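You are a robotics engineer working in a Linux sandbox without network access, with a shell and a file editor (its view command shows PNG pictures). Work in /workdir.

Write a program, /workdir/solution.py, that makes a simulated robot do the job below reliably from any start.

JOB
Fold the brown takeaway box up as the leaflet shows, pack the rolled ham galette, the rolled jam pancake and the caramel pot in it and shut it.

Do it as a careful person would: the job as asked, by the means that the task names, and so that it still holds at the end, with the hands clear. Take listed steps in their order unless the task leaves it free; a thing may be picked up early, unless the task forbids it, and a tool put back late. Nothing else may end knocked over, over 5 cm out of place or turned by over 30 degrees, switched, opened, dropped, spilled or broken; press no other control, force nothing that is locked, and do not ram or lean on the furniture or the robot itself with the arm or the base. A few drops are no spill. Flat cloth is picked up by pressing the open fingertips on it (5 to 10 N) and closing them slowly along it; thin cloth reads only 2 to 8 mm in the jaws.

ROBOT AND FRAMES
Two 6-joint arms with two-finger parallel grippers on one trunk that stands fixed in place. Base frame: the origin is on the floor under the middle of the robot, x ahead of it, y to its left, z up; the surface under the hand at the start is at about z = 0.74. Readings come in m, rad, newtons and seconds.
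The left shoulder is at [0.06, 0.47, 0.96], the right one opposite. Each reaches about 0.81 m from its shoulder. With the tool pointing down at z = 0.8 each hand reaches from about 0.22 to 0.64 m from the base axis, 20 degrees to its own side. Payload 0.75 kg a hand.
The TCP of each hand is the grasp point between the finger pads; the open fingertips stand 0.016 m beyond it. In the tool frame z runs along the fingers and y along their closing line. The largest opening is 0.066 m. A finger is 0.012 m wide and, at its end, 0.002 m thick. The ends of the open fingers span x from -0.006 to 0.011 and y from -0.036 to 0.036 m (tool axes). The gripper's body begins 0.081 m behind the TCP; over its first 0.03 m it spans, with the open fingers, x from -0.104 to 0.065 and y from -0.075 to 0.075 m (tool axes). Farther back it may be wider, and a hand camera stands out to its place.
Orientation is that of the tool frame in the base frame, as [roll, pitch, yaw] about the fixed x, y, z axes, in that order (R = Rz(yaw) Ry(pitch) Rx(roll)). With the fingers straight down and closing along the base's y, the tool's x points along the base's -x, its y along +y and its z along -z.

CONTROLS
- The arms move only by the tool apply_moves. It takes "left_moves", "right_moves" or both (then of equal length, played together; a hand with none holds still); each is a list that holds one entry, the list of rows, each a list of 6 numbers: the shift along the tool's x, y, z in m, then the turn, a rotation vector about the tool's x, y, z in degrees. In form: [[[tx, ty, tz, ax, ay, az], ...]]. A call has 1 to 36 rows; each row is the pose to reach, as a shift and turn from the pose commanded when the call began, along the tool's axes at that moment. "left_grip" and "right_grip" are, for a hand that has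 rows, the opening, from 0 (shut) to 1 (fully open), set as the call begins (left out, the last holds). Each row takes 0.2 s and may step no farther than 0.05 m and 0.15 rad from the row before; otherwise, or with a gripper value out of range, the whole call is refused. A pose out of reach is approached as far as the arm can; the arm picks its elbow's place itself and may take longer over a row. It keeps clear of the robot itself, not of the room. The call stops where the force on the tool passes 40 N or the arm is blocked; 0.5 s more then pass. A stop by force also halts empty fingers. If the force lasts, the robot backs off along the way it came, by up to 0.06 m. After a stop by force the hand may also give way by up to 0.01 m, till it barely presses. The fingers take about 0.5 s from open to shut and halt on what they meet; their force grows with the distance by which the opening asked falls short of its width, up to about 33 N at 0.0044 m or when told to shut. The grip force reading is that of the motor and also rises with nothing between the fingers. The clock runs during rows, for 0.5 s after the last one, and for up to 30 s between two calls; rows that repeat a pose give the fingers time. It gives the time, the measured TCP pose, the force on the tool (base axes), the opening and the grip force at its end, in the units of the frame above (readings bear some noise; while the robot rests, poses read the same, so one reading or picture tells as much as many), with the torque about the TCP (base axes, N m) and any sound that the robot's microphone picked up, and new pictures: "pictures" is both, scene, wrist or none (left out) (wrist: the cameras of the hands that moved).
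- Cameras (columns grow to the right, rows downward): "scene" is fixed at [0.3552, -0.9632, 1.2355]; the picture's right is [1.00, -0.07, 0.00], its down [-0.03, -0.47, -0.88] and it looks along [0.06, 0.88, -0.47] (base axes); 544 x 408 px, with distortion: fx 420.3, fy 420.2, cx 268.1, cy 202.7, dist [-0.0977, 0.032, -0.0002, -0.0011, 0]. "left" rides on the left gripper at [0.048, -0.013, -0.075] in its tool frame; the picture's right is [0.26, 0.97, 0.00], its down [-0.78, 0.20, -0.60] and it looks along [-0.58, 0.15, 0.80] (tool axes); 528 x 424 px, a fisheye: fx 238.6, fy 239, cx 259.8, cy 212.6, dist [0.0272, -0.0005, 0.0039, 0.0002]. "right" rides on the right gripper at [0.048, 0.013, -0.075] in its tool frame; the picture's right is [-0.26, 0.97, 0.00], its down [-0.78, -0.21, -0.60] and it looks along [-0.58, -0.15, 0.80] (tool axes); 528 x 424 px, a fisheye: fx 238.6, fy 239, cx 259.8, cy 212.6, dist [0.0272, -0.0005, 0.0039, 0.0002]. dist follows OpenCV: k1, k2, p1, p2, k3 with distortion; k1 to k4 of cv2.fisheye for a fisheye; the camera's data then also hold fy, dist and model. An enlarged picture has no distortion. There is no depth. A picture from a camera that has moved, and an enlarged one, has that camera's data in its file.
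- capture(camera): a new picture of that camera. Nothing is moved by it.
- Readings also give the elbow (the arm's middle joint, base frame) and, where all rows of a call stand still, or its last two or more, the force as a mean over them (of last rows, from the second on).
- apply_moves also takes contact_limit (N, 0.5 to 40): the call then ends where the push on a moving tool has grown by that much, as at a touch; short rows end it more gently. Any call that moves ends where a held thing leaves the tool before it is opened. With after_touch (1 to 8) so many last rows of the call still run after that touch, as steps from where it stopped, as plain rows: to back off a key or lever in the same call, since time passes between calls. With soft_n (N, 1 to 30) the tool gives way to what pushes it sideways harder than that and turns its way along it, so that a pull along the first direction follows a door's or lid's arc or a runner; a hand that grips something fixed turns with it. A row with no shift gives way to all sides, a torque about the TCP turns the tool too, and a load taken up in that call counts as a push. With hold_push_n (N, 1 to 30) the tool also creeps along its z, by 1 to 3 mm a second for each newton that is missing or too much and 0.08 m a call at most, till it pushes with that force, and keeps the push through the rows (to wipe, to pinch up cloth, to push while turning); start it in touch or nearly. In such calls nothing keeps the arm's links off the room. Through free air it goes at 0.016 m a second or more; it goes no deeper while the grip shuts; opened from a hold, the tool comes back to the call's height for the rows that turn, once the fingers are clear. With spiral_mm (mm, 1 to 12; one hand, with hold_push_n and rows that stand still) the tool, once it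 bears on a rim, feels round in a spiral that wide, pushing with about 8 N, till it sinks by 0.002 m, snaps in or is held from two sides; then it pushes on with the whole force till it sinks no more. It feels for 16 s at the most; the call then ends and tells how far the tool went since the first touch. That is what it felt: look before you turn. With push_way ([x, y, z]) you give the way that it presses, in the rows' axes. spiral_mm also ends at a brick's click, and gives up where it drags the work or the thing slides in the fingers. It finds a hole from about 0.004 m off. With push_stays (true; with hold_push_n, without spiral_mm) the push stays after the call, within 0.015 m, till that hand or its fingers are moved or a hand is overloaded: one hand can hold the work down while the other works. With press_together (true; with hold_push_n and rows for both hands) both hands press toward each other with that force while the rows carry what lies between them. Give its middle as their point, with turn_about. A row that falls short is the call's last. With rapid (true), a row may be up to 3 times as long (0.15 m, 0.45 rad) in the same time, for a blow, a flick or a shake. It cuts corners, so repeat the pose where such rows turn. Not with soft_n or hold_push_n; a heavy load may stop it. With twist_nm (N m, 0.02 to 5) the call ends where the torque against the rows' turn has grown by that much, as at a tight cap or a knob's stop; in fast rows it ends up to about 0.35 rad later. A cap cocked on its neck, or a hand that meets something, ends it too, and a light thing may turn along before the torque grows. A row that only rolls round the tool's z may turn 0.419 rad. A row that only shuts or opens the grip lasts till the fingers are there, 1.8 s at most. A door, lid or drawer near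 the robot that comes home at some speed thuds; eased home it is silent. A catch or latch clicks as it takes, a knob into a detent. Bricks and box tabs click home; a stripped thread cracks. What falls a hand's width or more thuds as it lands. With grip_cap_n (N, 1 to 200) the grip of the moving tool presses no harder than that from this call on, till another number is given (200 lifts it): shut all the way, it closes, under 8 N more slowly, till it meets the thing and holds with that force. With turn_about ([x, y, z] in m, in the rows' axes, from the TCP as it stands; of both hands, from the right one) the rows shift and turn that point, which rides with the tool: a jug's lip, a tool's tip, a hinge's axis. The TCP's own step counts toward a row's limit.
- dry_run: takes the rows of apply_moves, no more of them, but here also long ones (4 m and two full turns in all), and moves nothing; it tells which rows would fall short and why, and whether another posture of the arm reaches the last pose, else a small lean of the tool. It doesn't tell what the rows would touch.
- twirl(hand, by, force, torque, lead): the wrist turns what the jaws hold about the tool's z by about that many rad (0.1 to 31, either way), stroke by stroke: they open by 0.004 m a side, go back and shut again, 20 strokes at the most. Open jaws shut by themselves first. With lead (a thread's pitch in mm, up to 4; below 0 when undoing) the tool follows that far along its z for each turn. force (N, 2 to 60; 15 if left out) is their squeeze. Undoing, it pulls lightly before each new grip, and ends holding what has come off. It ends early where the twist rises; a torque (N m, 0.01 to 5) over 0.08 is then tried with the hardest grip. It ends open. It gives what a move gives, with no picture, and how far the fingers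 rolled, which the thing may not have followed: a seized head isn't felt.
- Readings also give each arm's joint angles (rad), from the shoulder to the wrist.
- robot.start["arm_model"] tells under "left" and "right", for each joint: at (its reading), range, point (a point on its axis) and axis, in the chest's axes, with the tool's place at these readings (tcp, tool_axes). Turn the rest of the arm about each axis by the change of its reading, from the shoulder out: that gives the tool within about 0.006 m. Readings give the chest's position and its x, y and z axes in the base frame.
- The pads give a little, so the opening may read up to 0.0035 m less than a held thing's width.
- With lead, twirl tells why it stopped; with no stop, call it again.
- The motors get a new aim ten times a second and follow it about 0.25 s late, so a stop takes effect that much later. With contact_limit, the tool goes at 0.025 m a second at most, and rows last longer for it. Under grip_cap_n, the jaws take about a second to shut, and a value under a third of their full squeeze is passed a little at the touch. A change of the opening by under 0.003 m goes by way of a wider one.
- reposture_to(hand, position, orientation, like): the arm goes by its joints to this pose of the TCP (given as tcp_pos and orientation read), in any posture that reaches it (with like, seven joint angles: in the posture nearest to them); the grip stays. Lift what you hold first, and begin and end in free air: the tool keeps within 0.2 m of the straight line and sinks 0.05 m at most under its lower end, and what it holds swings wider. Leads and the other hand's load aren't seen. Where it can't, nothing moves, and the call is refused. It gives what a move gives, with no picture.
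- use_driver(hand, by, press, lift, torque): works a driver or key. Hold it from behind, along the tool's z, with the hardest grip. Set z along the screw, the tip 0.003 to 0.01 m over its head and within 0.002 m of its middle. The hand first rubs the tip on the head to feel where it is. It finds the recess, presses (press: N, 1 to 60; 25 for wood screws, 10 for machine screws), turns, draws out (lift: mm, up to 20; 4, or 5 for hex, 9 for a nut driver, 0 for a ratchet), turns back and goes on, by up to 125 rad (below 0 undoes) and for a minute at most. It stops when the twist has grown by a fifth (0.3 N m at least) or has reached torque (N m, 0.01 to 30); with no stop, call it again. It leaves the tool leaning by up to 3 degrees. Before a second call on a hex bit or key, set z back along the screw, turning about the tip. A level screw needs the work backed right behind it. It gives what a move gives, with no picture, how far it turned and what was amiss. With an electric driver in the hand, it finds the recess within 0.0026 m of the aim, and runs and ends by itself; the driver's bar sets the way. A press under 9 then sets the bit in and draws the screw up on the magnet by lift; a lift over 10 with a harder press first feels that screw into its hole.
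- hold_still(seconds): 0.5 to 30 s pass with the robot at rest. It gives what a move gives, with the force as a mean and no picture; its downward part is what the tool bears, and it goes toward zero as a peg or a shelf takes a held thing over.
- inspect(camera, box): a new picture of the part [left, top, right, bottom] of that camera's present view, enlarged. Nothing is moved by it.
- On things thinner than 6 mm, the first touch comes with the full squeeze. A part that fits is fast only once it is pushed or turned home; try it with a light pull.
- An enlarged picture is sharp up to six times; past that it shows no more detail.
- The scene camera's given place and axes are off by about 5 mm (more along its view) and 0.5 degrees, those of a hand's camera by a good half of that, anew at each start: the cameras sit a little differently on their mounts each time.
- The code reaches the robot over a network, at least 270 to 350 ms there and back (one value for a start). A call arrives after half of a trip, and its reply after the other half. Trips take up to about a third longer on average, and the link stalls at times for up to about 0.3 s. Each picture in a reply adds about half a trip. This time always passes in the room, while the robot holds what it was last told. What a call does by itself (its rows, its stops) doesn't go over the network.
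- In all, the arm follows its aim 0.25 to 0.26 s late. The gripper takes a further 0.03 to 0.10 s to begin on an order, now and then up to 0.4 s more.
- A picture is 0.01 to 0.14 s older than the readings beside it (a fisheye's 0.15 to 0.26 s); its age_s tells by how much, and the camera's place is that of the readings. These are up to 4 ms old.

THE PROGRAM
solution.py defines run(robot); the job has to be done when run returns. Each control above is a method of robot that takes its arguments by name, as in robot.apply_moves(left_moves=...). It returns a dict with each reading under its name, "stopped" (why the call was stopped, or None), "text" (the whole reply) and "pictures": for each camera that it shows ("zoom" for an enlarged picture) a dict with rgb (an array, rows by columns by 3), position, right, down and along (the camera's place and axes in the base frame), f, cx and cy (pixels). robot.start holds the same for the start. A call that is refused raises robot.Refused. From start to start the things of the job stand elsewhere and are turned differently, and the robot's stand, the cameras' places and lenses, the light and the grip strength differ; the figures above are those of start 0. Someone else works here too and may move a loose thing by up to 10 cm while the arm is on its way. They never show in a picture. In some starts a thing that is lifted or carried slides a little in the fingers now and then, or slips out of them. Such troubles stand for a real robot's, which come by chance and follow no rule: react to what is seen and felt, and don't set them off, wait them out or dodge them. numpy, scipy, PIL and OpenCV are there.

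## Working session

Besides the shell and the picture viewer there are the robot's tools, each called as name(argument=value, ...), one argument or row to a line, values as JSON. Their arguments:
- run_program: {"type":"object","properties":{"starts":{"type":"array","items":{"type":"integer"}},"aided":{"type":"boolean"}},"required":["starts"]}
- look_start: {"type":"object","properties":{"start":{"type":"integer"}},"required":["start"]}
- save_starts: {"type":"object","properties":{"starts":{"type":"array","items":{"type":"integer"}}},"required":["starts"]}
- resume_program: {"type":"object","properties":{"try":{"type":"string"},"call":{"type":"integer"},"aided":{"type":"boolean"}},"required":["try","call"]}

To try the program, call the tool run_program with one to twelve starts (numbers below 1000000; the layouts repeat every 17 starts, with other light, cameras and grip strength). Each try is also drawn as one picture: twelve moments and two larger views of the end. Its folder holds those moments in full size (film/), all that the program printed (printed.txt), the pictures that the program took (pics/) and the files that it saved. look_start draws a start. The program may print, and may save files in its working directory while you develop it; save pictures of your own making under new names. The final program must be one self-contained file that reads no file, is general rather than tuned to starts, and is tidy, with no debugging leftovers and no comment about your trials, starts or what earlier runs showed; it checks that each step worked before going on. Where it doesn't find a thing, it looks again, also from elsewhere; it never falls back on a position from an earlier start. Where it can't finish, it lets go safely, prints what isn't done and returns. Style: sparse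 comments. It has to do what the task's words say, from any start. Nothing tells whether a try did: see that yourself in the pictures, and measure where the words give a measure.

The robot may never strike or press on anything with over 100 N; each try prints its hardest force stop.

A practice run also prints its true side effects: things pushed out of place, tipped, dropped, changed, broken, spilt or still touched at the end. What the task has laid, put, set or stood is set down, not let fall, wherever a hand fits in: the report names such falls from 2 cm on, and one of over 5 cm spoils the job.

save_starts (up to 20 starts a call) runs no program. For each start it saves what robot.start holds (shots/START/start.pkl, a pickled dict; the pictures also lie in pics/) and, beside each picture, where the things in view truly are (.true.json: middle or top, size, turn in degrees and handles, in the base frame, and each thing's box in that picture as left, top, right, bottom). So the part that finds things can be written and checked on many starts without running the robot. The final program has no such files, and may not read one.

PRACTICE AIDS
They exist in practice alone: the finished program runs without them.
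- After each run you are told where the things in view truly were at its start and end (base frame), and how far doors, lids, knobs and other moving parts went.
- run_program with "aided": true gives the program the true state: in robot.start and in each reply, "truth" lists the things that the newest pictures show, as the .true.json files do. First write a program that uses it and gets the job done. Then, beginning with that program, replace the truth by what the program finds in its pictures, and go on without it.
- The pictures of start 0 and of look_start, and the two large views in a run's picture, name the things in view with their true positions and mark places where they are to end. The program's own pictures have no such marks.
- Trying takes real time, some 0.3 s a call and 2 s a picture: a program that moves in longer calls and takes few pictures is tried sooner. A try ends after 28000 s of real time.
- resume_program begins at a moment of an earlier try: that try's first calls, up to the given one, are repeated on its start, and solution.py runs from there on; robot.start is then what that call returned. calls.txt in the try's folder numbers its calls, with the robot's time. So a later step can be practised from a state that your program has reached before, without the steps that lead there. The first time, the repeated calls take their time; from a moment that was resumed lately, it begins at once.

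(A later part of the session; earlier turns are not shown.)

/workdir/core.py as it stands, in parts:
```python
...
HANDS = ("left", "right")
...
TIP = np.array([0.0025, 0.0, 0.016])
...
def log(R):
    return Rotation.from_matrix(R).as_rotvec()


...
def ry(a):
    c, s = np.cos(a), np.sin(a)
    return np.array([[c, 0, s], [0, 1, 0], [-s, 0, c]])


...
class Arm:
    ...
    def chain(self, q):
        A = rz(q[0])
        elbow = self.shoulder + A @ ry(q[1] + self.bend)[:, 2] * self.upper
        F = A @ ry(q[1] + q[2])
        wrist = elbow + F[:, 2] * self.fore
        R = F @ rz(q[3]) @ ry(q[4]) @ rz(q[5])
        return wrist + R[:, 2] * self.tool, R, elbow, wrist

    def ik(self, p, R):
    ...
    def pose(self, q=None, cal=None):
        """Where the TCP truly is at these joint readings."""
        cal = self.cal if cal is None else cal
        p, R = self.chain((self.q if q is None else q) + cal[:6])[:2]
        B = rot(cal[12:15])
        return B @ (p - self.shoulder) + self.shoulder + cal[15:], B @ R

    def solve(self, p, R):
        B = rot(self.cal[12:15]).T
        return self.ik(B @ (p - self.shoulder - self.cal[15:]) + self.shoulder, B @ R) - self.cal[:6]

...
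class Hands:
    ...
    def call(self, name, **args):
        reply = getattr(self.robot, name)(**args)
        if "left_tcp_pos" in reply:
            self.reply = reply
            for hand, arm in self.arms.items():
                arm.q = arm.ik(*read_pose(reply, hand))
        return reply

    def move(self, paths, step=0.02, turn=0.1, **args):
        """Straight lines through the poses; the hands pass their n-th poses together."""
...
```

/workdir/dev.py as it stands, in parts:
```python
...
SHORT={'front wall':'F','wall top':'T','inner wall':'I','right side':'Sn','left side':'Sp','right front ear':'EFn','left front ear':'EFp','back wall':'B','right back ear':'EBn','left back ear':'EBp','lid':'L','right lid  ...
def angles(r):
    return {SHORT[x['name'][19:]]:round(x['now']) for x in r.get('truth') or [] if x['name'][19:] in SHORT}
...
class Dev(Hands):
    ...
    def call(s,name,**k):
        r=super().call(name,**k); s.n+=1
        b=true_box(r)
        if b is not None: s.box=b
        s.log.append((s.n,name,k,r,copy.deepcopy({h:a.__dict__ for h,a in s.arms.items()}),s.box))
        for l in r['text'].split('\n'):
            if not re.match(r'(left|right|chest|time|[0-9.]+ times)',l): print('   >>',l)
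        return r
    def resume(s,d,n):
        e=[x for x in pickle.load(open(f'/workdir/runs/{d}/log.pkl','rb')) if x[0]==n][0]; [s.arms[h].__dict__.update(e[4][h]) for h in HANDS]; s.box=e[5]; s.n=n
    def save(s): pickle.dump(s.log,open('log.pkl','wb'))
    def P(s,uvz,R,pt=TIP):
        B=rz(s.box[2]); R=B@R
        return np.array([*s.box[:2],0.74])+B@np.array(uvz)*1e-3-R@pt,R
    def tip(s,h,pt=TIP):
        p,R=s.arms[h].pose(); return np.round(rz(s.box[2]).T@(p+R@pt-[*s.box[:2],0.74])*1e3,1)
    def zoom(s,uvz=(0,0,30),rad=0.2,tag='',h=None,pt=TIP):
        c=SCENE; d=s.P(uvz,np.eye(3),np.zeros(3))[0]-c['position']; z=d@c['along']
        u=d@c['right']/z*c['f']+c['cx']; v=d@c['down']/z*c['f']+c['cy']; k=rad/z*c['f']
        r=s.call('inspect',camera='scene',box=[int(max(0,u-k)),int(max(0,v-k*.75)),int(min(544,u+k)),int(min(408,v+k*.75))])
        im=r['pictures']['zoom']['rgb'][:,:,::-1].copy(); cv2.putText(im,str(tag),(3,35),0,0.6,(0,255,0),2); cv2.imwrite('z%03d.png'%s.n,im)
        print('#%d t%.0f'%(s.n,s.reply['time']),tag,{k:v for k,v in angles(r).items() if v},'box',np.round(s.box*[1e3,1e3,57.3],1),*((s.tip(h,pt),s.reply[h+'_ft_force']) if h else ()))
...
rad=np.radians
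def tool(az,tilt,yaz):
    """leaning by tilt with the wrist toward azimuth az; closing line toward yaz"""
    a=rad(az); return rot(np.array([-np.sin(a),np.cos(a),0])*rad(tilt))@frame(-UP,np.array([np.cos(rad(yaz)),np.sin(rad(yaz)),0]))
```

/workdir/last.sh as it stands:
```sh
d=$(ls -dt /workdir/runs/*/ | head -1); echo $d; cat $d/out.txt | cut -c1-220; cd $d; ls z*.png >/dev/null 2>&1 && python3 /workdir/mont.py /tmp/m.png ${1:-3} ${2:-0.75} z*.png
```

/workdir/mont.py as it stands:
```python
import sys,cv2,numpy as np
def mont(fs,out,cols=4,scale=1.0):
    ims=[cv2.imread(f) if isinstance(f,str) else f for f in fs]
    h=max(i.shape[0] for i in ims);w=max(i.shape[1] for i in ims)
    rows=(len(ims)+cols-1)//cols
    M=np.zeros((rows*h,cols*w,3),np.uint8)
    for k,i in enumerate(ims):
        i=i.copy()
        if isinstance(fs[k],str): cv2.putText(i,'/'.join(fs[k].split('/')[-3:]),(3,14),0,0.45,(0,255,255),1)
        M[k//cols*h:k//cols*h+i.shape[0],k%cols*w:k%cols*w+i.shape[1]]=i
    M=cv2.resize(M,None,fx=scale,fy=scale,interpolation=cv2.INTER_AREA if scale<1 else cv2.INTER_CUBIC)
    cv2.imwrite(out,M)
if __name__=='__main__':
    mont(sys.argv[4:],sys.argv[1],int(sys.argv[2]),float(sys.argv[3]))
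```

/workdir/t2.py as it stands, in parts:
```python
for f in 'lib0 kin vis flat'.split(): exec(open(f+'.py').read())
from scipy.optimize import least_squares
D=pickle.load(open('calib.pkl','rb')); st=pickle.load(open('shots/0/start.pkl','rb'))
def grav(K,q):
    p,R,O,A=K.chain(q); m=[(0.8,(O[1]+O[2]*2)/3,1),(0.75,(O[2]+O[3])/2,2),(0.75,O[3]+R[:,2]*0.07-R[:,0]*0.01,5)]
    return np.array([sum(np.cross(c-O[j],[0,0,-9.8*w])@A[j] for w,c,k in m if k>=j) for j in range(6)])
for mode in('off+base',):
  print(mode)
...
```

View /tmp/m.png

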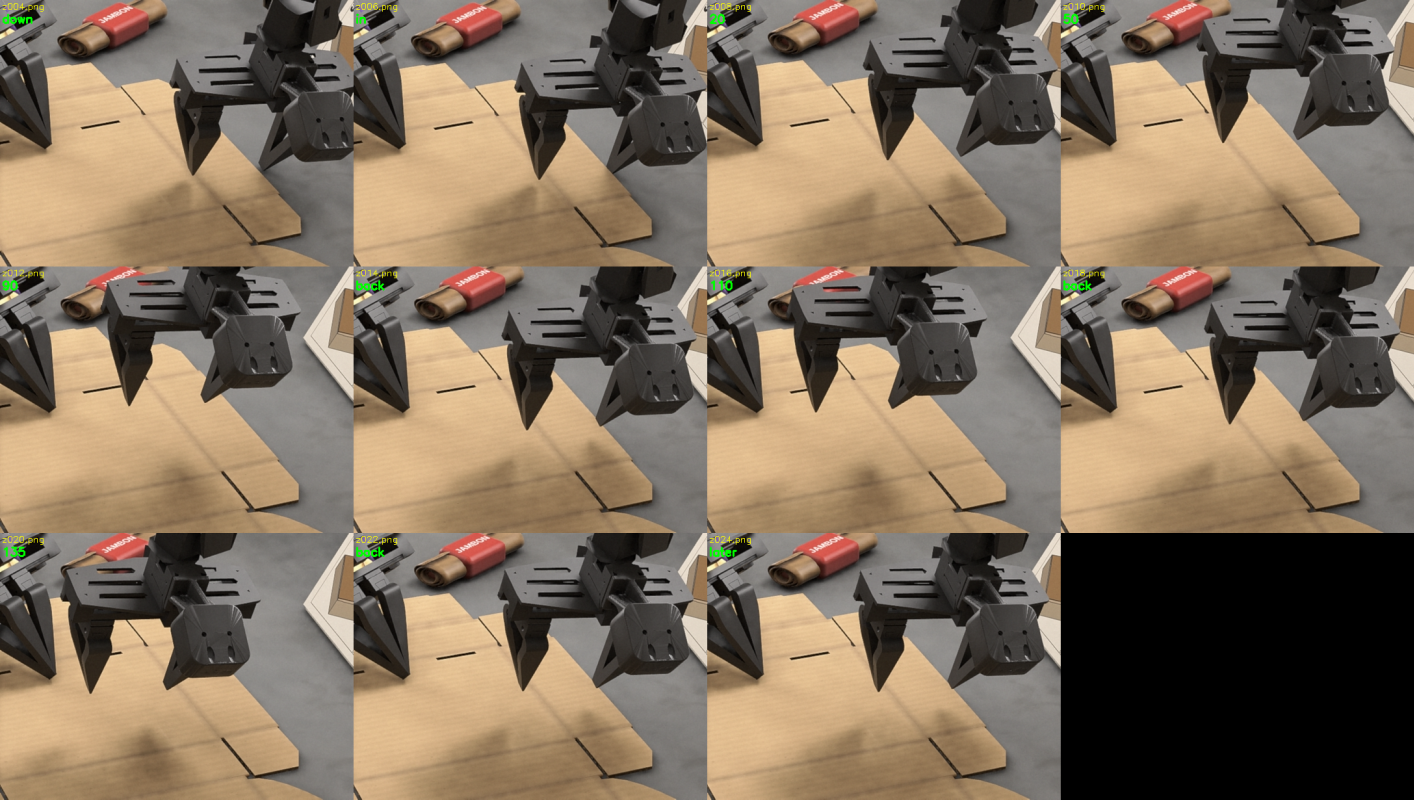

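```bash
cd /workdir; cat > exp.py <<'E'
START=12
def go(b):
    C=pickle.load(open('/workdir/cal.pkl','rb'))
    for h in HANDS: b.arms[h].cal=C[START,h]
    RL=tool(120,45,30); RR=ry(rad(12))@tool(-90,15,0)
    F=TIP+[0,0.033,0]; v=-20
    print(b.arms['right'].solve(*b.P((155,v,25),RR,F)),b.arms['left'].solve(*b.P((-15,v,0),RL)))
    b.move({'left':b.P((-15,v,30),RL),'right':b.P((153,v,25),RR,F)},step=0.03,grip={'left':0},free=True)
    b.move({'left':b.P((-15,v,12),RL),'right':b.P((153,v,10),RR,F)},step=0.005,free=True)
    b.move({'left':b.P((-15,v,-4),RL),'right':b.P((153,v,-1),RR,F)},step=0.003)
    print(b.tip('left'),b.reply['left_ft_force'])
    Z=lambda t:b.zoom((90,0,30),0.15,t,'right',F)
    b.move({'right':b.P((141,v,0),RR,F)},step=0.002); Z('in')
    def arc(a0,a1,r=47): return [b.P((94+r*np.cos(rad(a)),v,1.5+r*np.sin(rad(a))),RR,F) for a in np.linspace(a0,a1,int(abs(a1-a0)/5)+1)[1:]]
    b.move({'right':arc(0,10)}); Z('10')
    b.move({'right':arc(10,20)}); Z('20')
    if angles(b.log[-1][3])['Sp']<8: return
    b.move({'right':arc(20,50,46)}); Z('50')
    b.move({'right':arc(50,88,45)}); Z('90')
    b.move({'right':arc(88,20,45)}); Z('back')
    b.move({'right':arc(20,110,45)}); Z('110')
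    b.move({'right':arc(110,30,45)}); Z('back')
    b.move({'right':arc(30,135,45)}); Z('135')
    b.move({'right':arc(135,30,45)}); Z('back')
    b.call('hold_still',seconds=30); Z('later')
E
cat core.py dev.py exp.py > solution.py
```

```text
(no output)
```

run_program(
  starts=[12],
  aided=true,
)

```text
start 12: the program ran to its end; ended at 14 s after 9 calls; force stops 0; side effects: crepe box is still touched; picture: runs/008_start12/film.png
truly, at the start (base frame, m): brown takeaway box middle [0.4, -0.122, 0.741], turned 179.0 degrees; rolled ham galette middle [0.539, 0.119, 0.752], turned 26.0 degrees; brown takeaway box inside top [0.4, -0.124, 0.743], turned 179.0 degrees; rolled jam pancake middle [0.425, 0.163, 0.752], turned -98.0 degrees; caramel pot middle [0.336, 0.225, 0.749], turned 149.0 degrees; brown takeaway box inner wall middle [0.402, 0.048, 0.741], turned to -0.0 degrees (shut 90.0, open 0.0); brown takeaway box wall top middle [0.402, 0.019, 0.741], turned to -0.0 degrees (shut 90.0, open 0.0); brown takeaway box front wall middle [0.401, -0.011, 0.741], turned to -0.0 degrees (shut 90.0, open 0.0); brown takeaway box right front ear middle [0.281, -0.01, 0.741], turned to -0.0 degrees (shut 90.0, open 0.0); brown takeaway box right side middle [0.279, -0.12, 0.741], turned to 0.0 degrees (shut 90.0, open 0.0); brown takeaway box left front ear middle [0.522, -0.014, 0.741], turned to -0.0 degrees (shut 90.0, open 0.0); brown takeaway box right back ear middle [0.278, -0.23, 0.741], turned to 0.0 degrees (shut 90.0, open 0.0); brown takeaway box back wall middle [0.398, -0.233, 0.741], turned to -0.0 degrees (shut 90.0, open 0.0); brown takeaway box right lid wing middle [0.287, -0.34, 0.741], turned to 0.0 degrees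 (shut 90.0, open 0.0); brown takeaway box left side middle [0.52, -0.124, 0.741], turned to 0.0 degrees (shut 90.0, open 0.0); brown takeaway box lid middle [0.397, -0.338, 0.741], turned to 0.0 degrees (shut 90.0, open 0.0)
truly, at the end (base frame, m): brown takeaway box middle [0.4, -0.122, 0.741], turned 179.0 degrees; rolled ham galette middle [0.539, 0.119, 0.752], turned 26.0 degrees; brown takeaway box inside top [0.4, -0.124, 0.743], turned 179.0 degrees; rolled jam pancake middle [0.425, 0.163, 0.752], turned -98.0 degrees; caramel pot middle [0.336, 0.225, 0.749], turned 149.0 degrees; brown takeaway box left side middle [0.52, -0.124, 0.741], turned to 0.0 degrees (shut 90.0, open 0.0); brown takeaway box left back ear middle [0.519, -0.234, 0.741], turned to 0.0 degrees (shut 90.0, open 0.0); brown takeaway box back wall middle [0.398, -0.233, 0.741], turned to 0.0 degrees (shut 90.0, open 0.0); brown takeaway box right side middle [0.279, -0.12, 0.741], turned to 0.0 degrees (shut 90.0, open 0.0); brown takeaway box front wall middle [0.401, -0.011, 0.741], turned to -0.0 degrees (shut 90.0, open 0.0); brown takeaway box right back ear middle [0.278, -0.23, 0.741], turned to 0.0 degrees (shut 90.0, open 0.0); brown takeaway box left front ear middle [0.522, -0.014, 0.742], turned to 0.0 degrees (shut 90.0, open 0.0); brown takeaway box wall top middle [0.402, 0.019, 0.741], turned to -0.0 degrees (shut 90.0, open 0.0); brown takeaway box right front ear middle [0.281, -0.01, 0.742], turned to -0.0 degrees (shut 90.0, open 0.0); brown takeaway box inner wall middle [0.402, 0.048, 0.742], turned to -0.0 degrees (shut 90.0, open 0.0); brown takeaway box left lid wing middle [0.507, -0.343, 0.741], turned to 0.0 degrees (shut 90.0, open 0.0)
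truly, parts that move: brown takeaway box inner wall turns from 90 (shut) to 0 (open) degrees: -0 at the start, -0 to -0 on the way, -0 at the end; brown takeaway box wall top turns from 90 (shut) to 0 (open) degrees: -0 at the start, -0 to -0 on the way, -0 at the end; brown takeaway box front wall turns from 90 (shut) to 0 (open) degrees: -0 at the start, -0 to -0 on the way, -0 at the end; brown takeaway box right front ear turns from 90 (shut) to 0 (open) degrees: -0 at the start, -0 to -0 on the way, -0 at the end; brown takeaway box right side turns from 90 (shut) to 0 (open) degrees: 0 at the start, 0 to 0 on the way, 0 at the end; brown takeaway box left front ear turns from 90 (shut) to 0 (open) degrees: -0 at the start, -0 to -0 on the way, 0 at the end; brown takeaway box right back ear turns from 90 (shut) to 0 (open) degrees: 0 at the start, 0 to 0 on the way, 0 at the end; brown takeaway box back wall turns from 90 (shut) to 0 (open) degrees: -0 at the start, -0 to -0 on the way, 0 at the end
```

```bash
cd /workdir; sh last.sh 4 0.65
```

```text
/workdir/runs/008_start12/
[0.4979 1.0215 0.8595 0.3083 1.3422 1.9495] [-1.039   1.0372  1.1049 -0.0947  0.2484 -0.0362]
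[-12.6 -25.2   6.6] [-6.1, 10.2, 9.4]
#5 t10 in {} box [ 400.  -122.    -0.6] [143.5 -20.2   4.7] [19.2, 9.7, -4.5]
#7 t12 10 {} box [ 400.  -122.    -0.6] [139.3 -19.6  11.2] [18.3, 9.7, -7.3]
#9 t14 20 {} box [ 400.  -122.    -0.6] [138.1 -19.7  19.4] [18.2, 10.2, -7.2]
```

View /tmp/m.png

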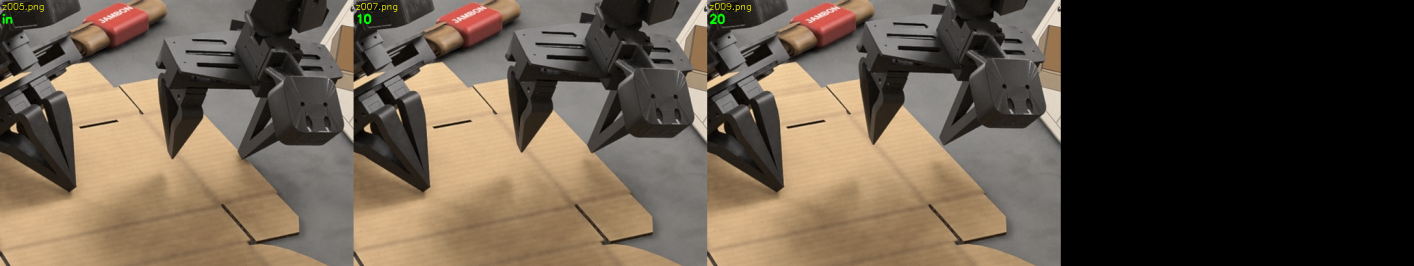

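```bash
cd /workdir; cat > exp.py <<'E'
START=12
def go(b):
    C=pickle.load(open('/workdir/cal.pkl','rb'))
    for h in HANDS: b.arms[h].cal=C[START,h]
    RL=tool(120,35,30); RR=tool(0,0,0)
    both=lambda z:{'left':b.P((0,60,z+3),RL),'right':b.P((0,-190,z),RR)}
    b.move(both(30),step=0.03,grip={'left':0,'right':0},free=True)
    b.move(both(10),step=0.005,free=True); b.move(both(-3),step=0.003)
    b.box=np.array([0.345,-0.11,0]); b.move(both(-3),step=0.006); b.move(both(30),step=0.006); b.zoom(tag='drag')
    RL=tool(120,45,30)
    F=TIP+[0,0.033,0]; v=-50
    Z=lambda t:b.zoom((90,0,30),0.15,t,'right',F)
    def arc(a0,a1,r=47): return [b.P((94+r*np.cos(rad(a)),v,1.5+r*np.sin(rad(a))),RR,F) for a in np.linspace(a0,a1,int(abs(a1-a0)/5)+1)[1:]]
    b.move({'left':b.P((-15,v,30),RL)},free=True);b.move({'left':b.P((-15,v,12),RL)},step=0.005,free=True); b.move({'left':b.P((-15,v,-5),RL)},step=0.003)
    ok=None
    for phi,push in((12,7),(25,7),(25,11),(35,7)):
        RR=ry(rad(phi))@tool(-90,20,0)
        print(b.arms['right'].solve(*b.P((155,v,25),RR,F)))
        b.move({'right':b.P((154,v,25),RR,F)},grip={'right':0.066},free=True)
        b.move({'right':b.P((154,v,10),RR,F)},step=0.005,free=True)
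        b.move({'right':[b.P((153,v,-4),RR,F),b.P((147-push,v,-4),RR,F)]},step=0.002); Z('in')
        b.move({'right':b.P((147-push-1,v,10),RR,F)},step=0.002); Z((phi,push))
        if angles(b.log[-1][3])['Sp']>5: break
    else: return
    b.move({'right':arc(12,50,45)}); Z('50')
    b.move({'right':arc(50,88,45)}); Z('90')
    b.move({'right':arc(88,20,45)}); Z('back')
    b.move({'right':arc(20,110,45)}); Z('110')
    b.move({'right':arc(110,30,45)}); Z('back')
    b.move({'right':arc(30,135,45)}); Z('135')
    b.move({'right':arc(135,30,45)}); Z('back')
    b.call('hold_still',seconds=30); Z('later')
E
cat core.py dev.py exp.py > solution.py
```

```text
(no output)
```

run_program(
  starts=[12],
  aided=true,
)

```text
start 12: the program ran to its end; ended at 62 s after 33 calls; force stops 0; side effects: crepe box is still touched; picture: runs/009_start12/film.png
truly, at the start (base frame, m): brown takeaway box middle [0.4, -0.122, 0.741], turned 179.0 degrees; rolled ham galette middle [0.539, 0.119, 0.752], turned 26.0 degrees; brown takeaway box inside top [0.4, -0.124, 0.743], turned 179.0 degrees; rolled jam pancake middle [0.425, 0.163, 0.752], turned -98.0 degrees; caramel pot middle [0.336, 0.225, 0.749], turned 149.0 degrees; brown takeaway box inner wall middle [0.402, 0.048, 0.741], turned to -0.0 degrees (shut 90.0, open 0.0); brown takeaway box wall top middle [0.402, 0.019, 0.741], turned to -0.0 degrees (shut 90.0, open 0.0); brown takeaway box front wall middle [0.401, -0.011, 0.741], turned to -0.0 degrees (shut 90.0, open 0.0); brown takeaway box right front ear middle [0.281, -0.01, 0.741], turned to -0.0 degrees (shut 90.0, open 0.0); brown takeaway box right side middle [0.279, -0.12, 0.741], turned to 0.0 degrees (shut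 90.0, open 0.0); brown takeaway box left front ear middle [0.522, -0.014, 0.741], turned to -0.0 degrees (shut 90.0, open 0.0); brown takeaway box right back ear middle [0.278, -0.23, 0.741], turned to 0.0 degrees (shut 90.0, open 0.0); brown takeaway box back wall middle [0.398, -0.233, 0.741], turned to -0.0 degrees (shut 90.0, open 0.0); brown takeaway box right lid wing middle [0.287, -0.34, 0.741], turned to 0.0 degrees (shut 90.0, open 0.0); brown takeaway box left side middle [0.52, -0.124, 0.741], turned to 0.0 degrees (shut 90.0, open 0.0); brown takeaway box lid middle [0.397, -0.338, 0.741], turned to 0.0 degrees (shut 90.0, open 0.0)
truly, at the end (base frame, m): brown takeaway box middle [0.353, -0.115, 0.741], turned 176.0 degrees; rolled ham galette middle [0.539, 0.119, 0.752], turned 26.0 degrees; brown takeaway box inside top [0.353, -0.117, 0.743], turned 176.0 degrees; rolled jam pancake middle [0.425, 0.163, 0.752], turned -98.0 degrees; caramel pot middle [0.336, 0.225, 0.749], turned 149.0 degrees; brown takeaway box left back ear middle [0.466, -0.233, 0.742], turned to 0.0 degrees (shut 90.0, open 0.0); brown takeaway box back wall middle [0.346, -0.226, 0.741], turned to 0.0 degrees (shut 90.0, open 0.0); brown takeaway box left side middle [0.473, -0.124, 0.741], turned to 0.0 degrees (shut 90.0, open 0.0); brown takeaway box right side middle [0.233, -0.107, 0.742], turned to 0.1 degrees (shut 90.0, open 0.0); brown takeaway box right back ear middle [0.225, -0.217, 0.742], turned to 0.0 degrees (shut 90.0, open 0.0); brown takeaway box front wall middle [0.36, -0.005, 0.742], turned to 0.0 degrees (shut 90.0, open 0.0); brown takeaway box left lid wing middle [0.448, -0.342, 0.742], turned to 0.1 degrees (shut 90.0, open 0.0); brown takeaway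 box lid middle [0.339, -0.331, 0.741], turned to -0.0 degrees (shut 90.0, open 0.0); brown takeaway box left front ear middle [0.481, -0.014, 0.742], turned to 0.0 degrees (shut 90.0, open 0.0); brown takeaway box wall top middle [0.362, 0.025, 0.742], turned to 0.0 degrees (shut 90.0, open 0.0); brown takeaway box right front ear middle [0.24, 0.002, 0.742], turned to 0.0 degrees (shut 90.0, open 0.0)
truly, parts that move: brown takeaway box inner wall turns from 90 (shut) to 0 (open) degrees: -0 at the start, -0 to -0 on the way, -0 at the end; brown takeaway box wall top turns from 90 (shut) to 0 (open) degrees: -0 at the start, -0 to -0 on the way, 0 at the end; brown takeaway box front wall turns from 90 (shut) to 0 (open) degrees: -0 at the start, -0 to -0 on the way, 0 at the end; brown takeaway box right front ear turns from 90 (shut) to 0 (open) degrees: -0 at the start, -0 to -0 on the way, 0 at the end; brown takeaway box right side turns from 90 (shut) to 0 (open) degrees: 0 at the start, 0 to 0.1 on the way, 0.1 at the end; brown takeaway box left front ear turns from 90 (shut) to 0 (open) degrees: -0 at the start, -0 to -0 on the way, 0 at the end; brown takeaway box right back ear turns from 90 (shut) to 0 (open) degrees: 0 at the start, 0 to 0 on the way, 0 at the end; brown takeaway box back wall turns from 90 (shut) to 0 (open) degrees: -0 at the start, -0.1 to -0 on the way, 0 at the end
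```

```bash
cd /workdir; sh last.sh 4 0.65
```

```text
/workdir/runs/009_start12/
#6 t13 drag {} box [ 370.2 -113.    -1.7]
[0.4555 0.8386 1.2464 0.4216 1.131  1.8133]
#13 t28 in {} box [ 370.  -114.6   -2.1] [148.8 -50.5   1.8] [16.3, 7.3, -5.5]
#15 t31 (12, 7) {} box [ 366.  -114.8   -2.1] [142.6 -49.9  10.5] [11.2, 6.2, -7.5]
[0.4187 0.9787 0.9921 0.4748 1.445  1.9008]
#19 t38 in {} box [ 364.8 -115.    -2.4] [148.9 -51.4   2.5] [19.4, 6.1, -3.5]
#21 t41 (25, 7) {} box [ 362.  -115.2   -2.7] [140.2 -49.3  10.3] [16.0, 7.8, -7.7]
[0.4182 0.9538 1.0423 0.4797 1.418  1.897 ]
#25 t48 in {} box [ 359.  -115.2   -3.4] [148.2 -51.1   2.5] [18.0, 5.9, -3.6]
#27 t51 (25, 11) {} box [ 356.6 -115.6   -3.5] [138.8 -48.2  11.5] [14.9, 6.6, -7.5]
[0.3916 1.0731 0.8459 0.5411 1.6395 1.983 ]
#31 t58 in {} box [ 355.4 -115.6   -3.9] [149.4 -50.7   2.5] [22.0, 7.1, -4.3]
#33 t62 (35, 7) {} box [ 353.  -115.4   -4. ] [140.3 -48.9  11.4] [17.4, 8.3, -7.5]
```

View /tmp/m.png

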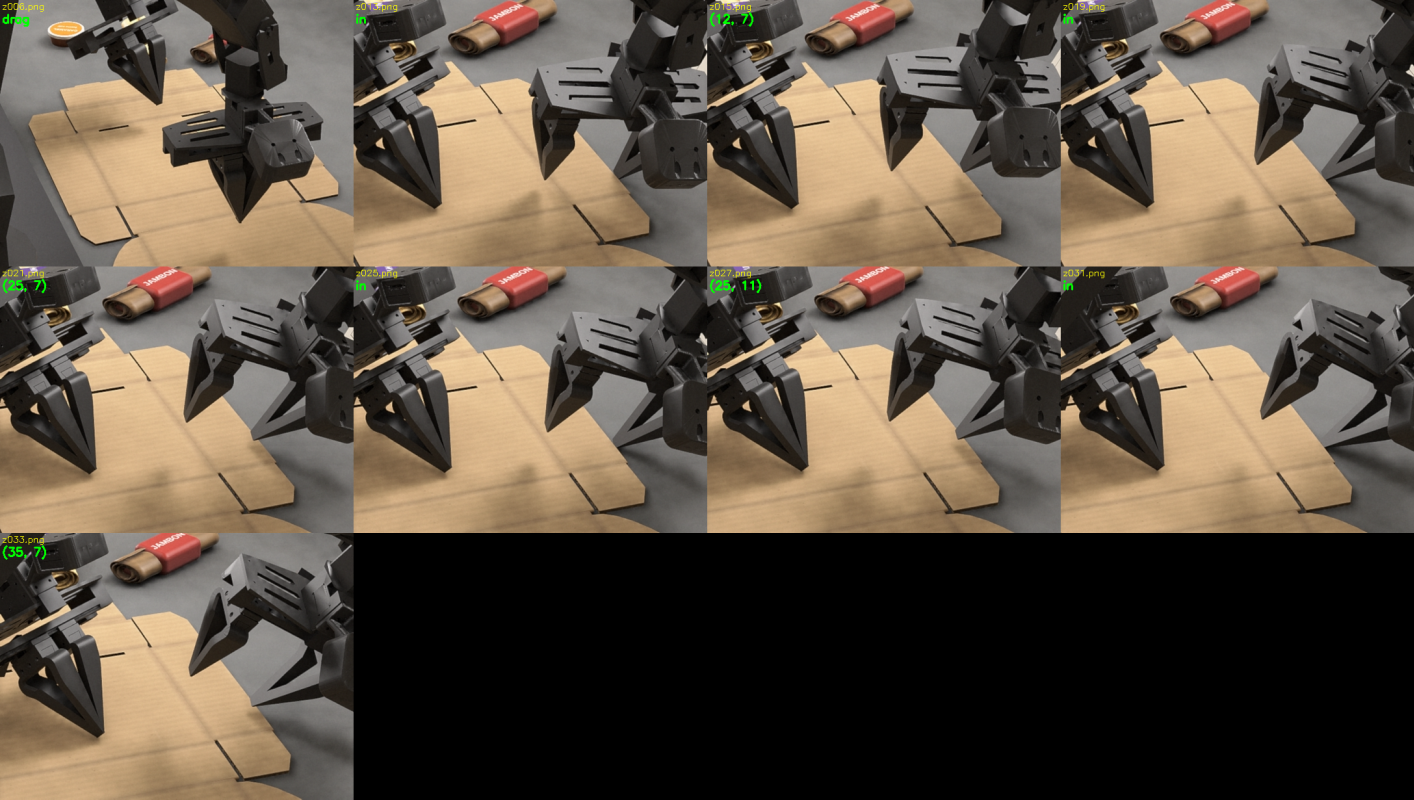

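```bash
cd /workdir
cat >> dev.py <<'E'
def wzoom(b,h,uvz,k=45,tag=''):
    a=b.arms[h]; p,R=a.pose(); sg=1 if h=='right' else -1
    d=R.T@(b.P(uvz,np.eye(3),np.zeros(3))[0]-p)-[0.048,0.013*sg,-0.075]
    x,y,z=d@[-0.26*sg,0.97,0],d@[-0.78,-0.205*sg,-0.6],d@[-0.58,-0.15*sg,0.8]; r=np.hypot(x,y); t=np.arctan2(r,z)
    u,v=260+243*t*x/r,212+243*t*y/r
    r=b.call('inspect',camera=h,box=[int(max(0,u-k)),int(max(0,v-k)),int(min(528,u+k)),int(min(424,v+k))])
    im=r['pictures']['zoom']['rgb'][:,:,::-1].copy(); cv2.putText(im,str(tag),(3,35),0,0.6,(0,255,0),2); cv2.imwrite('z%03d.png'%b.n,im)
    return {SHORT[x['name'][19:]]:x['now'] for x in r.get('truth') or [] if x['name'][19:] in SHORT and abs(x['now'])>0.15}
E
cat > exp.py <<'E'
START=12
def go(b):
    b.resume('009_start12',13)
    RL=tool(120,45,30); RR=ry(rad(12))@tool(-90,20,0)
    F=TIP+[0,0.033,0]; v=-50; box=b.box.copy()
    def st(t):
        a=wzoom(b,'right',b.tip('right',F),70,t); c=np.round(b.box*[1e3,1e3,57.3],1); b.box=box
        print(t,a,c,'R',b.tip('right',F),b.reply['right_ft_force'],b.reply['right_gripper_width'],'L',b.tip('left'),b.reply['left_ft_force'])
    st('0')
    b.move({'left':b.P((-15,v,-14),RL)},step=0.003); st('press')
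    for u,z in((140,-2),(140,0),(137,0),(134,0),(134,2),(134,4),(134,6),(134,8),(134,11),(134,15)):
        b.move({'right':b.P((u,v,z),RR,F)},step=0.001); st((u,z))
E
cat core.py dev.py exp.py > solution.py
```

```text
(no output)
```

resume_program(
  try="009_start12",
  call=13,
  aided=true,
)

```text
start 12: the program ran to its end; ended at 51 s after 23 calls; force stops 0; side effects: crepe box is still touched; picture: runs/010_start12/film.png
truly, at the start (base frame, m): brown takeaway box middle [0.4, -0.122, 0.741], turned 179.0 degrees; rolled ham galette middle [0.539, 0.119, 0.752], turned 26.0 degrees; brown takeaway box inside top [0.4, -0.124, 0.743], turned 179.0 degrees; rolled jam pancake middle [0.425, 0.163, 0.752], turned -98.0 degrees; caramel pot middle [0.336, 0.225, 0.749], turned 149.0 degrees; brown takeaway box inner wall middle [0.402, 0.048, 0.741], turned to -0.0 degrees (shut 90.0, open 0.0); brown takeaway box wall top middle [0.402, 0.019, 0.741], turned to -0.0 degrees (shut 90.0, open 0.0); brown takeaway box front wall middle [0.401, -0.011, 0.741], turned to -0.0 degrees (shut 90.0, open 0.0); brown takeaway box right front ear middle [0.281, -0.01, 0.741], turned to -0.0 degrees (shut 90.0, open 0.0); brown takeaway box right side middle [0.279, -0.12, 0.741], turned to 0.0 degrees (shut 90.0, open 0.0); brown takeaway box left front ear middle [0.522, -0.014, 0.741], turned to -0.0 degrees (shut 90.0, open 0.0); brown takeaway box right back ear middle [0.278, -0.23, 0.741], turned to 0.0 degrees (shut 90.0, open 0.0); brown takeaway box back wall middle [0.398, -0.233, 0.741], turned to -0.0 degrees (shut 90.0, open 0.0); brown takeaway box right lid wing middle [0.287, -0.34, 0.741], turned to 0.0 degrees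 (shut 90.0, open 0.0); brown takeaway box left side middle [0.52, -0.124, 0.741], turned to 0.0 degrees (shut 90.0, open 0.0); brown takeaway box lid middle [0.397, -0.338, 0.741], turned to 0.0 degrees (shut 90.0, open 0.0)
truly, at the end (base frame, m): brown takeaway box middle [0.364, -0.116, 0.741], turned 177.0 degrees; rolled ham galette middle [0.539, 0.119, 0.752], turned 26.0 degrees; brown takeaway box inside top [0.364, -0.117, 0.743], turned 177.0 degrees; rolled jam pancake middle [0.425, 0.163, 0.752], turned -98.0 degrees; caramel pot middle [0.336, 0.225, 0.749], turned 149.0 degrees; brown takeaway box back wall middle [0.359, -0.226, 0.741], turned to 0.1 degrees (shut 90.0, open 0.0); brown takeaway box left back ear middle [0.479, -0.232, 0.742], turned to 0.0 degrees (shut 90.0, open 0.0); brown takeaway box left side middle [0.485, -0.122, 0.742], turned to 0.3 degrees (shut 90.0, open 0.0); brown takeaway box right side middle [0.244, -0.109, 0.742], turned to 0.1 degrees (shut 90.0, open 0.0); brown takeaway box right back ear middle [0.238, -0.219, 0.742], turned to 0.0 degrees (shut 90.0, open 0.0); brown takeaway box front wall middle [0.37, -0.005, 0.742], turned to 0.1 degrees (shut 90.0, open 0.0); brown takeaway box lid middle [0.353, -0.332, 0.742], turned to -0.1 degrees (shut 90.0, open 0.0); brown takeaway box left lid wing middle [0.463, -0.341, 0.742], turned to 0.1 degrees (shut 90.0, open 0.0); brown takeaway box left front ear middle [0.491, -0.012, 0.742], turned to 0.0 degrees (shut 90.0, open 0.0); brown takeaway box wall top middle [0.372, 0.025, 0.742], turned to 0.0 degrees (shut 90.0, open 0.0); brown takeaway box right front ear middle [0.25, 0.0, 0.742], turned to 0.1 degrees (shut 90.0, open 0.0)
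truly, parts that move: brown takeaway box inner wall turns from 90 (shut) to 0 (open) degrees: -0 at the start, -0 to -0 on the way, -0 at the end; brown takeaway box wall top turns from 90 (shut) to 0 (open) degrees: -0 at the start, -0 to -0 on the way, 0 at the end; brown takeaway box front wall turns from 90 (shut) to 0 (open) degrees: -0 at the start, -0 to 0.1 on the way, 0.1 at the end; brown takeaway box right front ear turns from 90 (shut) to 0 (open) degrees: -0 at the start, -0 to 0.1 on the way, 0.1 at the end; brown takeaway box right side turns from 90 (shut) to 0 (open) degrees: 0 at the start, 0 to 0.1 on the way, 0.1 at the end; brown takeaway box left front ear turns from 90 (shut) to 0 (open) degrees: -0 at the start, -0 to -0 on the way, 0 at the end; brown takeaway box right back ear turns from 90 (shut) to 0 (open) degrees: 0 at the start, 0 to 0 on the way, 0 at the end; brown takeaway box back wall turns from 90 (shut) to 0 (open) degrees: -0 at the start, -0.1 to 0.1 on the way, 0.1 at the end
```

```bash
cd /workdir; sh last.sh 6 0.45
```

```text
/workdir/runs/010_start12/
0 {} [ 370.  -114.6   -2.1] R [148.8 -50.5   1.8] [16.5, 7.4, -5.2] 0.0659 L [-11.2 -54.6   6.9] [-2.8, 5.8, 8.2]
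press {'Sp': 0.2} [ 369.8 -114.6   -1.9] R [148.3 -50.5   2.1] [15.6, 5.2, -5.7] 0.0659 L [ -9.6 -58.6   6.7] [-4.4, 9.7, 12.0]
(140, -2) {'Sp': 0.7} [ 369.  -114.8   -2.1] R [146.9 -51.4   2.7] [17.9, 8.9, -6.5] 0.0659 L [-10.1 -59.1   6.7] [-4.1, 7.6, 11.2]
(140, 0) {'Sp': 1.3} [ 366.6 -115.2   -2.6] R [144.8 -53.    3.5] [11.9, 4.5, -5.5] 0.0659 L [-10.2 -59.7   6.7] [-2.6, 6.0, 11.7]
(137, 0) {'Sp': 1.3} [ 366.  -115.2   -2.7] R [144.2 -53.7   3.3] [14.9, 5.8, -6.7] 0.0659 L [-10.2 -59.9   6.7] [-2.1, 5.2, 11.6]
(134, 0) {'Sp': 1.9} [ 365.2 -115.8   -2.9] R [142.6 -54.6   3.9] [17.5, 6.5, -6.5] 0.0659 L [-10.2 -60.    6.7] [-1.9, 5.6, 11.4]
(134, 2) {'Sp': 0.3} [ 364.4 -116.    -3.1] R [137.3 -52.6   5.5] [12.8, 5.8, -7.1] 0.0659 L [-10.3 -60.1   6.7] [-1.8, 4.3, 10.7]
(134, 4) {'Sp': 0.3} [ 364.4 -116.    -3.1] R [133.1 -49.1   5.8] [12.5, 6.8, -7.3] 0.0659 L [-10.1 -60.    6.6] [-1.9, 4.7, 10.7]
(134, 6) {'Sp': 0.3} [ 364.4 -116.    -3.1] R [133.  -49.3   7.4] [12.9, 7.4, -7.2] 0.0659 L [-10.1 -60.1   6.6] [-1.8, 3.8, 10.0]
(134, 8) {'Sp': 0.3} [ 364.4 -116.    -3.1] R [132.4 -49.3   9.2] [12.5, 6.4, -7.1] 0.0659 L [-10.1 -60.1   6.6] [-1.7, 3.5, 10.8]
(134, 11) {'Sp': 0.3} [ 364.4 -116.    -3.1] R [132.1 -49.2  12.2] [11.8, 5.4, -6.8] 0.0659 L [-10.4 -60.3   6.6] [-0.6, 2.6, 11.2]
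(134, 15) {'Sp': 0.3} [ 364.4 -116.    -3.1] R [131.9 -49.2  15.7] [10.4, 4.6, -6.7] 0.0659 L [-10.4 -60.3   6.6] [-1.5, 2.8, 10.2]
```

View /tmp/m.png

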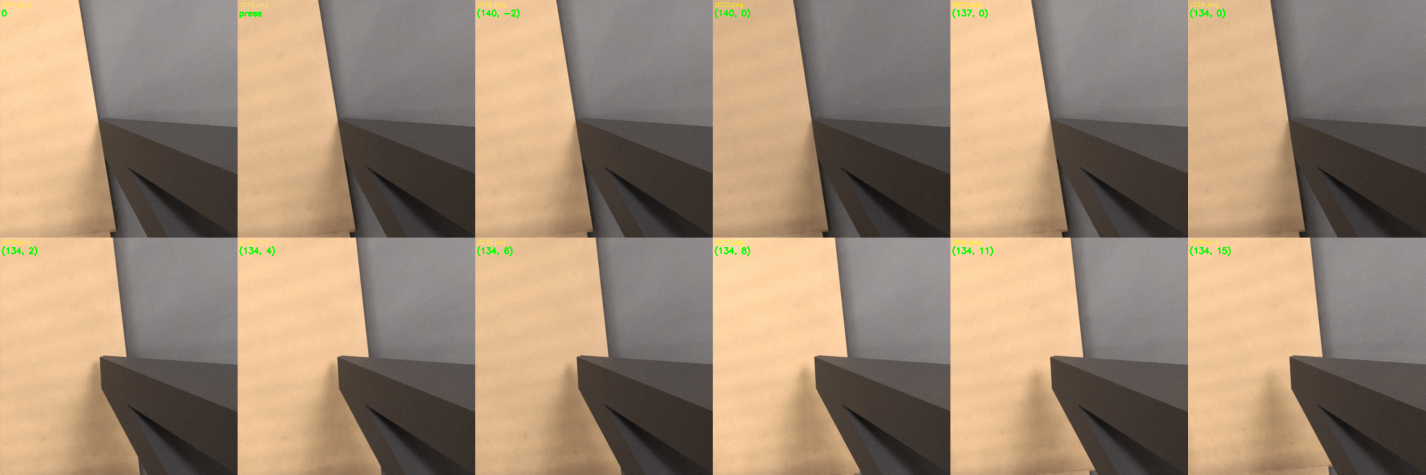

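```bash
cd /workdir; cat > t3.py <<'E'
for f in 'lib0 kin'.split(): exec(open(f+'.py').read())
src=open('t2.py').read(); exec(src[src.index('def grav'):src.index('for mode')])
st=pickle.load(open('shots/0/start.pkl','rb'))
for runs in(['004_start0'],['005_start9'],['005_start12','007_start12','008_start12','009_start12','010_start12']):
  for h in('right','left'):
    K=Kin(st,h); rows=[]
    for d in runs:
      for l in pickle.load(open(f'runs/{d}/log.pkl','rb')):
        if len(l)==4: k,r,c=l[1],l[2],l[3][h]
        else: k,r,c=l[2],l[3],l[4][h]['cmd']
        if 'left_tcp_pos' not in r or h+'_moves' not in k: continue
        if r['stopped']: break
        qc=K.ik(*c); q=K.ik(*pose(r,h)); p,R,O,A=K.chain(q)
        tau=(np.cross(A,p-O)@r[h+'_ft_force'])+A@r[h+'_ft_torque']
        rows.append(np.r_[tau,q-qc,grav(K,q)])
    A=np.array(rows); o=''
    if len(A)<5: continue
    for j in range(6):
        X=np.c_[A[:,6+j],np.ones(len(A))]
        if j in(1,2): X=np.c_[X,A[:,12+j]-A[:,12+j].mean()]
        y=A[:,j]; c=np.linalg.lstsq(X,y,rcond=None)[0]; o+=' j%d %s sd %.2f/%.2f'%(j,np.round(c,1),(y-X@c).std(),y.std())
    print(runs[0],h,len(A),o,A[:,13:15].mean(0))
    if len(runs)>1 and h=='left': print(np.round(A[-14:,[1,7,13,2,8,14]]*[1,1e3,1,1,1e3,1],1))
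E
python3 t3.py
```

```text
004_start0 right 42  j0 [17.5 -0. ] sd 0.28/0.29 j1 [29.3  0.4  0. ] sd 1.03/1.07 j2 [359.1  -0.5  -2. ] sd 1.01/2.71 j3 [20.  -0.1] sd 0.11/0.13 j4 [-55.9  -0.1] sd 1.57/1.59 j5 [ 4. -0.] sd 0.03/0.03 [6.4174 2.6809]
005_start9 right 25  j0 [36.7 -0.1] sd 0.68/0.69 j1 [16.5  0.2  0. ] sd 0.79/0.80 j2 [338.6  -0.4  -0.2] sd 2.01/2.90 j3 [9.5 0. ] sd 0.22/0.23 j4 [32.6 -0.2] sd 1.79/1.79 j5 [ 3.5 -0. ] sd 0.06/0.06 [5.645  2.7565]
005_start9 left 25  j0 [30.6 -0.1] sd 0.83/0.84 j1 [53.7  0.   0.2] sd 1.33/1.49 j2 [17.8 -0.   6.9] sd 2.70/3.16 j3 [-0.2  0. ] sd 0.24/0.24 j4 [141.2  -0.4] sd 2.17/2.38 j5 [-2.1 -0. ] sd 0.07/0.07 [7.2921 3.1062]
005_start12 right 74  j0 [148.9  -0.4] sd 0.95/1.20 j1 [ 5.5 -0.   0.2] sd 1.32/1.34 j2 [306.2   0.8   2.4] sd 2.39/3.57 j3 [10.8 -0.1] sd 0.23/0.24 j4 [80.5 -1.1] sd 2.78/2.83 j5 [-0.7 -0. ] sd 0.04/0.04 [7.4351 2.7711]
005_start12 left 40  j0 [34.  -0.1] sd 1.02/1.03 j1 [101.6  -1.   -0.1] sd 1.53/2.19 j2 [235.5   1.2   5.5] sd 1.75/2.69 j3 [0.2 0. ] sd 0.19/0.19 j4 [22.5 -0.1] sd 2.03/2.04 j5 [-0.4  0. ] sd 0.07/0.07 [8.0034 3.1685]
[[ -3.2  -3.4   8.1  -0.1  -1.1   2.8]
 [ -5.4 -11.1   8.1  -1.7  -5.5   2.8]
 [ -0.4  -4.1   8.9   2.6   9.3   3.3]
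 [ -0.5   0.2   8.9   2.6  -6.    3.2]
 [ -3.8  -9.6   9.    0.1 -10.    3.2]
 [ -0.3  -4.8   8.3   2.6   7.5   3.1]
 [ -0.8  -4.7   8.3   2.1   1.    3. ]
 [ -3.2 -10.2   8.4   0.6  -4.1   3. ]
 [  0.4  18.9   7.8  -3.1 -16.1   2.8]
 [  4.1  26.8   7.9   2.3   3.    3. ]
 [  0.4  -1.1   8.9   3.2   0.3   3.3]
 [ -0.    0.3   9.    3.   -4.    3.2]
 [ -3.9 -10.6   9.    0.1 -11.3   3.2]
 [ -6.  -19.9   9.1  -1.5 -14.4   3.3]]
```

```bash
cd /workdir; cat > t3.py <<'E'
for f in 'lib0 kin'.split(): exec(open(f+'.py').read())
from scipy.optimize import least_squares
src=open('t2.py').read(); exec(src[src.index('def grav'):src.index('for mode')])
st=pickle.load(open('shots/0/start.pkl','rb'))
h='right';K=Kin(st,h)
L=pickle.load(open('runs/004_start0/log.pkl','rb'))
def row(K,r,c,h):
    qc=K.ik(*c); q=K.ik(*pose(r,h)); p,R,O,A=K.chain(q); J=np.cross(A,p-O); F=np.array(r[h+'_ft_force'])
    print(np.round((q-qc)*1e3,1),F,r[h+'_ft_torque'],np.round(J@F+A@r[h+'_ft_torque'],2),np.round(q*1e3))
for l in L[-13:]: row(K,l[2],l[3][h],h)
h='left';K=Kin(st,h)
for l in pickle.load(open('runs/009_start12/log.pkl','rb'))[6:13]+pickle.load(open('runs/010_start12/log.pkl','rb'))[:6]:
    if 'left_tcp_pos' in l[3]: row(K,l[3],l[4][h]['cmd'],h)
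E
python3 t3.py
```

```text
[0. 0. 0. 0. 0. 0.] [0.4 0.4 0.4] [0.06, -0.12, 0.03] [ 0.02 -0.41 -0.44 -0.06 -0.24 -0.03] [ 835.  615. 1741.    5.  768.  831.]
[ 0.  -0.2  0.  -0.   0.2  0. ] [-0.4  1.   0.5] [-0.03, -0.08, 0.08] [ 0.5  -0.35 -0.33  0.02 -0.13 -0.08] [ 835.  615. 1741.    5.  768.  831.]
[ 0.  -4.9  0.1 -0.   4.8  0. ] [-1.4 -0.9  1.1] [-0.1, 0.0, 0.02] [ 0.21 -0.08  0.5  -0.    0.39 -0.02] [ 835.  615. 1741.    5.  768.  831.]
[-0.7 -9.3  0.2  1.9  7.6 -2. ] [-2.3 -2.3  7.1] [-0.27, 0.2, 0.08] [ 0.15 -2.12  0.14 -0.05  0.96 -0.08] [ 835.  615. 1741.    7.  766.  829.]
[ -0.5 -13.8   0.    1.8  10.9  -1.8] [-4.6 -5.   8.6] [-0.32, 0.2, 0.06] [ 0.09 -2.03  1.31 -0.08  1.69 -0.06] [ 835.  616. 1741.    7.  765.  829.]
[ -0.7 -23.5   0.1   1.6  17.7  -1.8] [-4.7 -5.4 15.8] [-0.21, 0.37, -0.01] [-0.07 -5.09 -0.08  0.09  1.76  0.02] [ 835.  615. 1740.    7.  763.  829.]
[ -0.7 -14.1  -0.3   1.6   8.7  -1.8] [-5.5 -6.9 10. ] [0.17, -0.07, 0.03] [-0.21 -2.79  1.28 -0.05  1.54 -0.03] [ 835.  615. 1740.    7.  763.  829.]
[-1.3 -4.4 -1.8  3.8  1.8 -4.1] [-1.5 -2.5  2.8] [0.21, -0.14, -0.01] [-0.26 -0.9   0.32 -0.05  0.31  0.01] [ 834.  616. 1739.    9.  765.  827.]
[-0.5  4.2 -1.6  1.3  2.3 -0.2] [-0.6 -1.4 -2.2] [0.24, -0.14, -0.02] [-0.23  0.98  0.79 -0.02  0.02  0.02] [ 835.  615. 1739.    7.  775.  831.]
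[-0.2 13.  -0.9  0.9  0.5 -0.6] [ 2.4  3.4 -6.2] [0.25, -0.15, -0.06] [ 0.15  1.58 -0.66  0.15 -1.1   0.06] [ 835.  615. 1740.    6.  782.  830.]
[-0.5 20.4 -1.9  2.4  1.9 -1.2] [ 3.1  2.6 -7.7] [0.23, -0.13, -0.05] [-0.29  2.28 -0.27 -0.01 -1.06  0.05] [ 835.  613. 1739.    8.  793.  830.]
[-1.1 19.3 -0.9  2.3  3.6 -1.7] [ 3.3  3.6 -8. ] [0.22, -0.12, -0.04] [-0.06  2.27 -0.53  0.06 -1.23  0.04] [ 834.  603. 1739.    8.  804.  829.]
[-0.3 18.8  1.4  1.3 -0.4 -1.2] [ 2.2  3.6 -7.8] [0.17, -0.12, -0.03] [ 0.31  2.39 -0.2   0.15 -1.04  0.03] [ 835.  589. 1740.    7.  814.  830.]
[ 2.6 -1.1  0.3  4.   9.8  3.5] [-7.2 14.7  3.5] [-0.21, -0.04, 0.03] [ 0.21  0.36  3.23 -0.05  1.75 -0.06] [-1100.   989.  1092.    10.   325.  -163.]
[ 3.5  0.3 -4.   3.6 17.8 11. ] [-7.5 13.7  4.8] [0.19, 0.12, 0.02] [-0.28 -0.    3.   -0.06  1.86 -0.03] [-1100.  1027.  1078.    26.   289.  -175.]
[  4.5 -10.6 -11.3  -9.9   9.4  19.1] [-5.5 11.5  9.7] [0.18, 0.09, -0.01] [ 0.22 -3.91  0.14  0.02  0.67  0.01] [-1100.  1053.  1058.    29.   256.  -189.]
[  4.4  -9.2 -13.8  -9.1   9.6  18.4] [-3.8  8.9  9.4] [0.15, 0.05, -0.04] [ 0.42 -4.37 -0.71  0.08  0.22  0.05] [-1100.  1055.  1056.    29.   256.  -189.]
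[  4.7  -8.9 -14.4 -13.7   9.6  23.2] [-5.4  7.7  8.7] [0.05, 0.07, -0.02] [-0.92 -4.04 -0.62 -0.09  0.18 -0.01] [-1100.  1055.  1055.    25.   256.  -185.]
[  5.2  -8.1 -15.3 -17.6   7.6  27.5] [-3.1  6.2  7.6] [0.09, 0.03, 0.02] [ 0.06 -3.75 -0.87  0.01  0.02 -0.  ] [-1100.  1056.  1054.    21.   254.  -180.]
[  4.7 -19.9 -14.4  16.1   3.2  -9.9] [-4.4  9.7 12. ] [0.13, 0.11, 0.05] [ 0.39 -6.   -1.52 -0.03 -0.05 -0.06] [-1101.  1069.  1036.    35.   243.  -195.]
[  4.2 -19.2 -15.9   9.3   3.5  -3.7] [-4.1  7.6 11.2] [0.09, 0.06, -0.02] [-0.16 -5.91 -1.85 -0.   -0.28  0.01] [-1101.  1070.  1035.    28.   243.  -189.]
[  3.7 -17.9 -17.5  12.4   2.   -6.7] [-2.6  6.  11.7] [0.07, 0.05, 0.0] [ 0.28 -6.71 -2.7   0.02 -0.67 -0.01] [-1102.  1071.  1033.    31.   241.  -192.]
```

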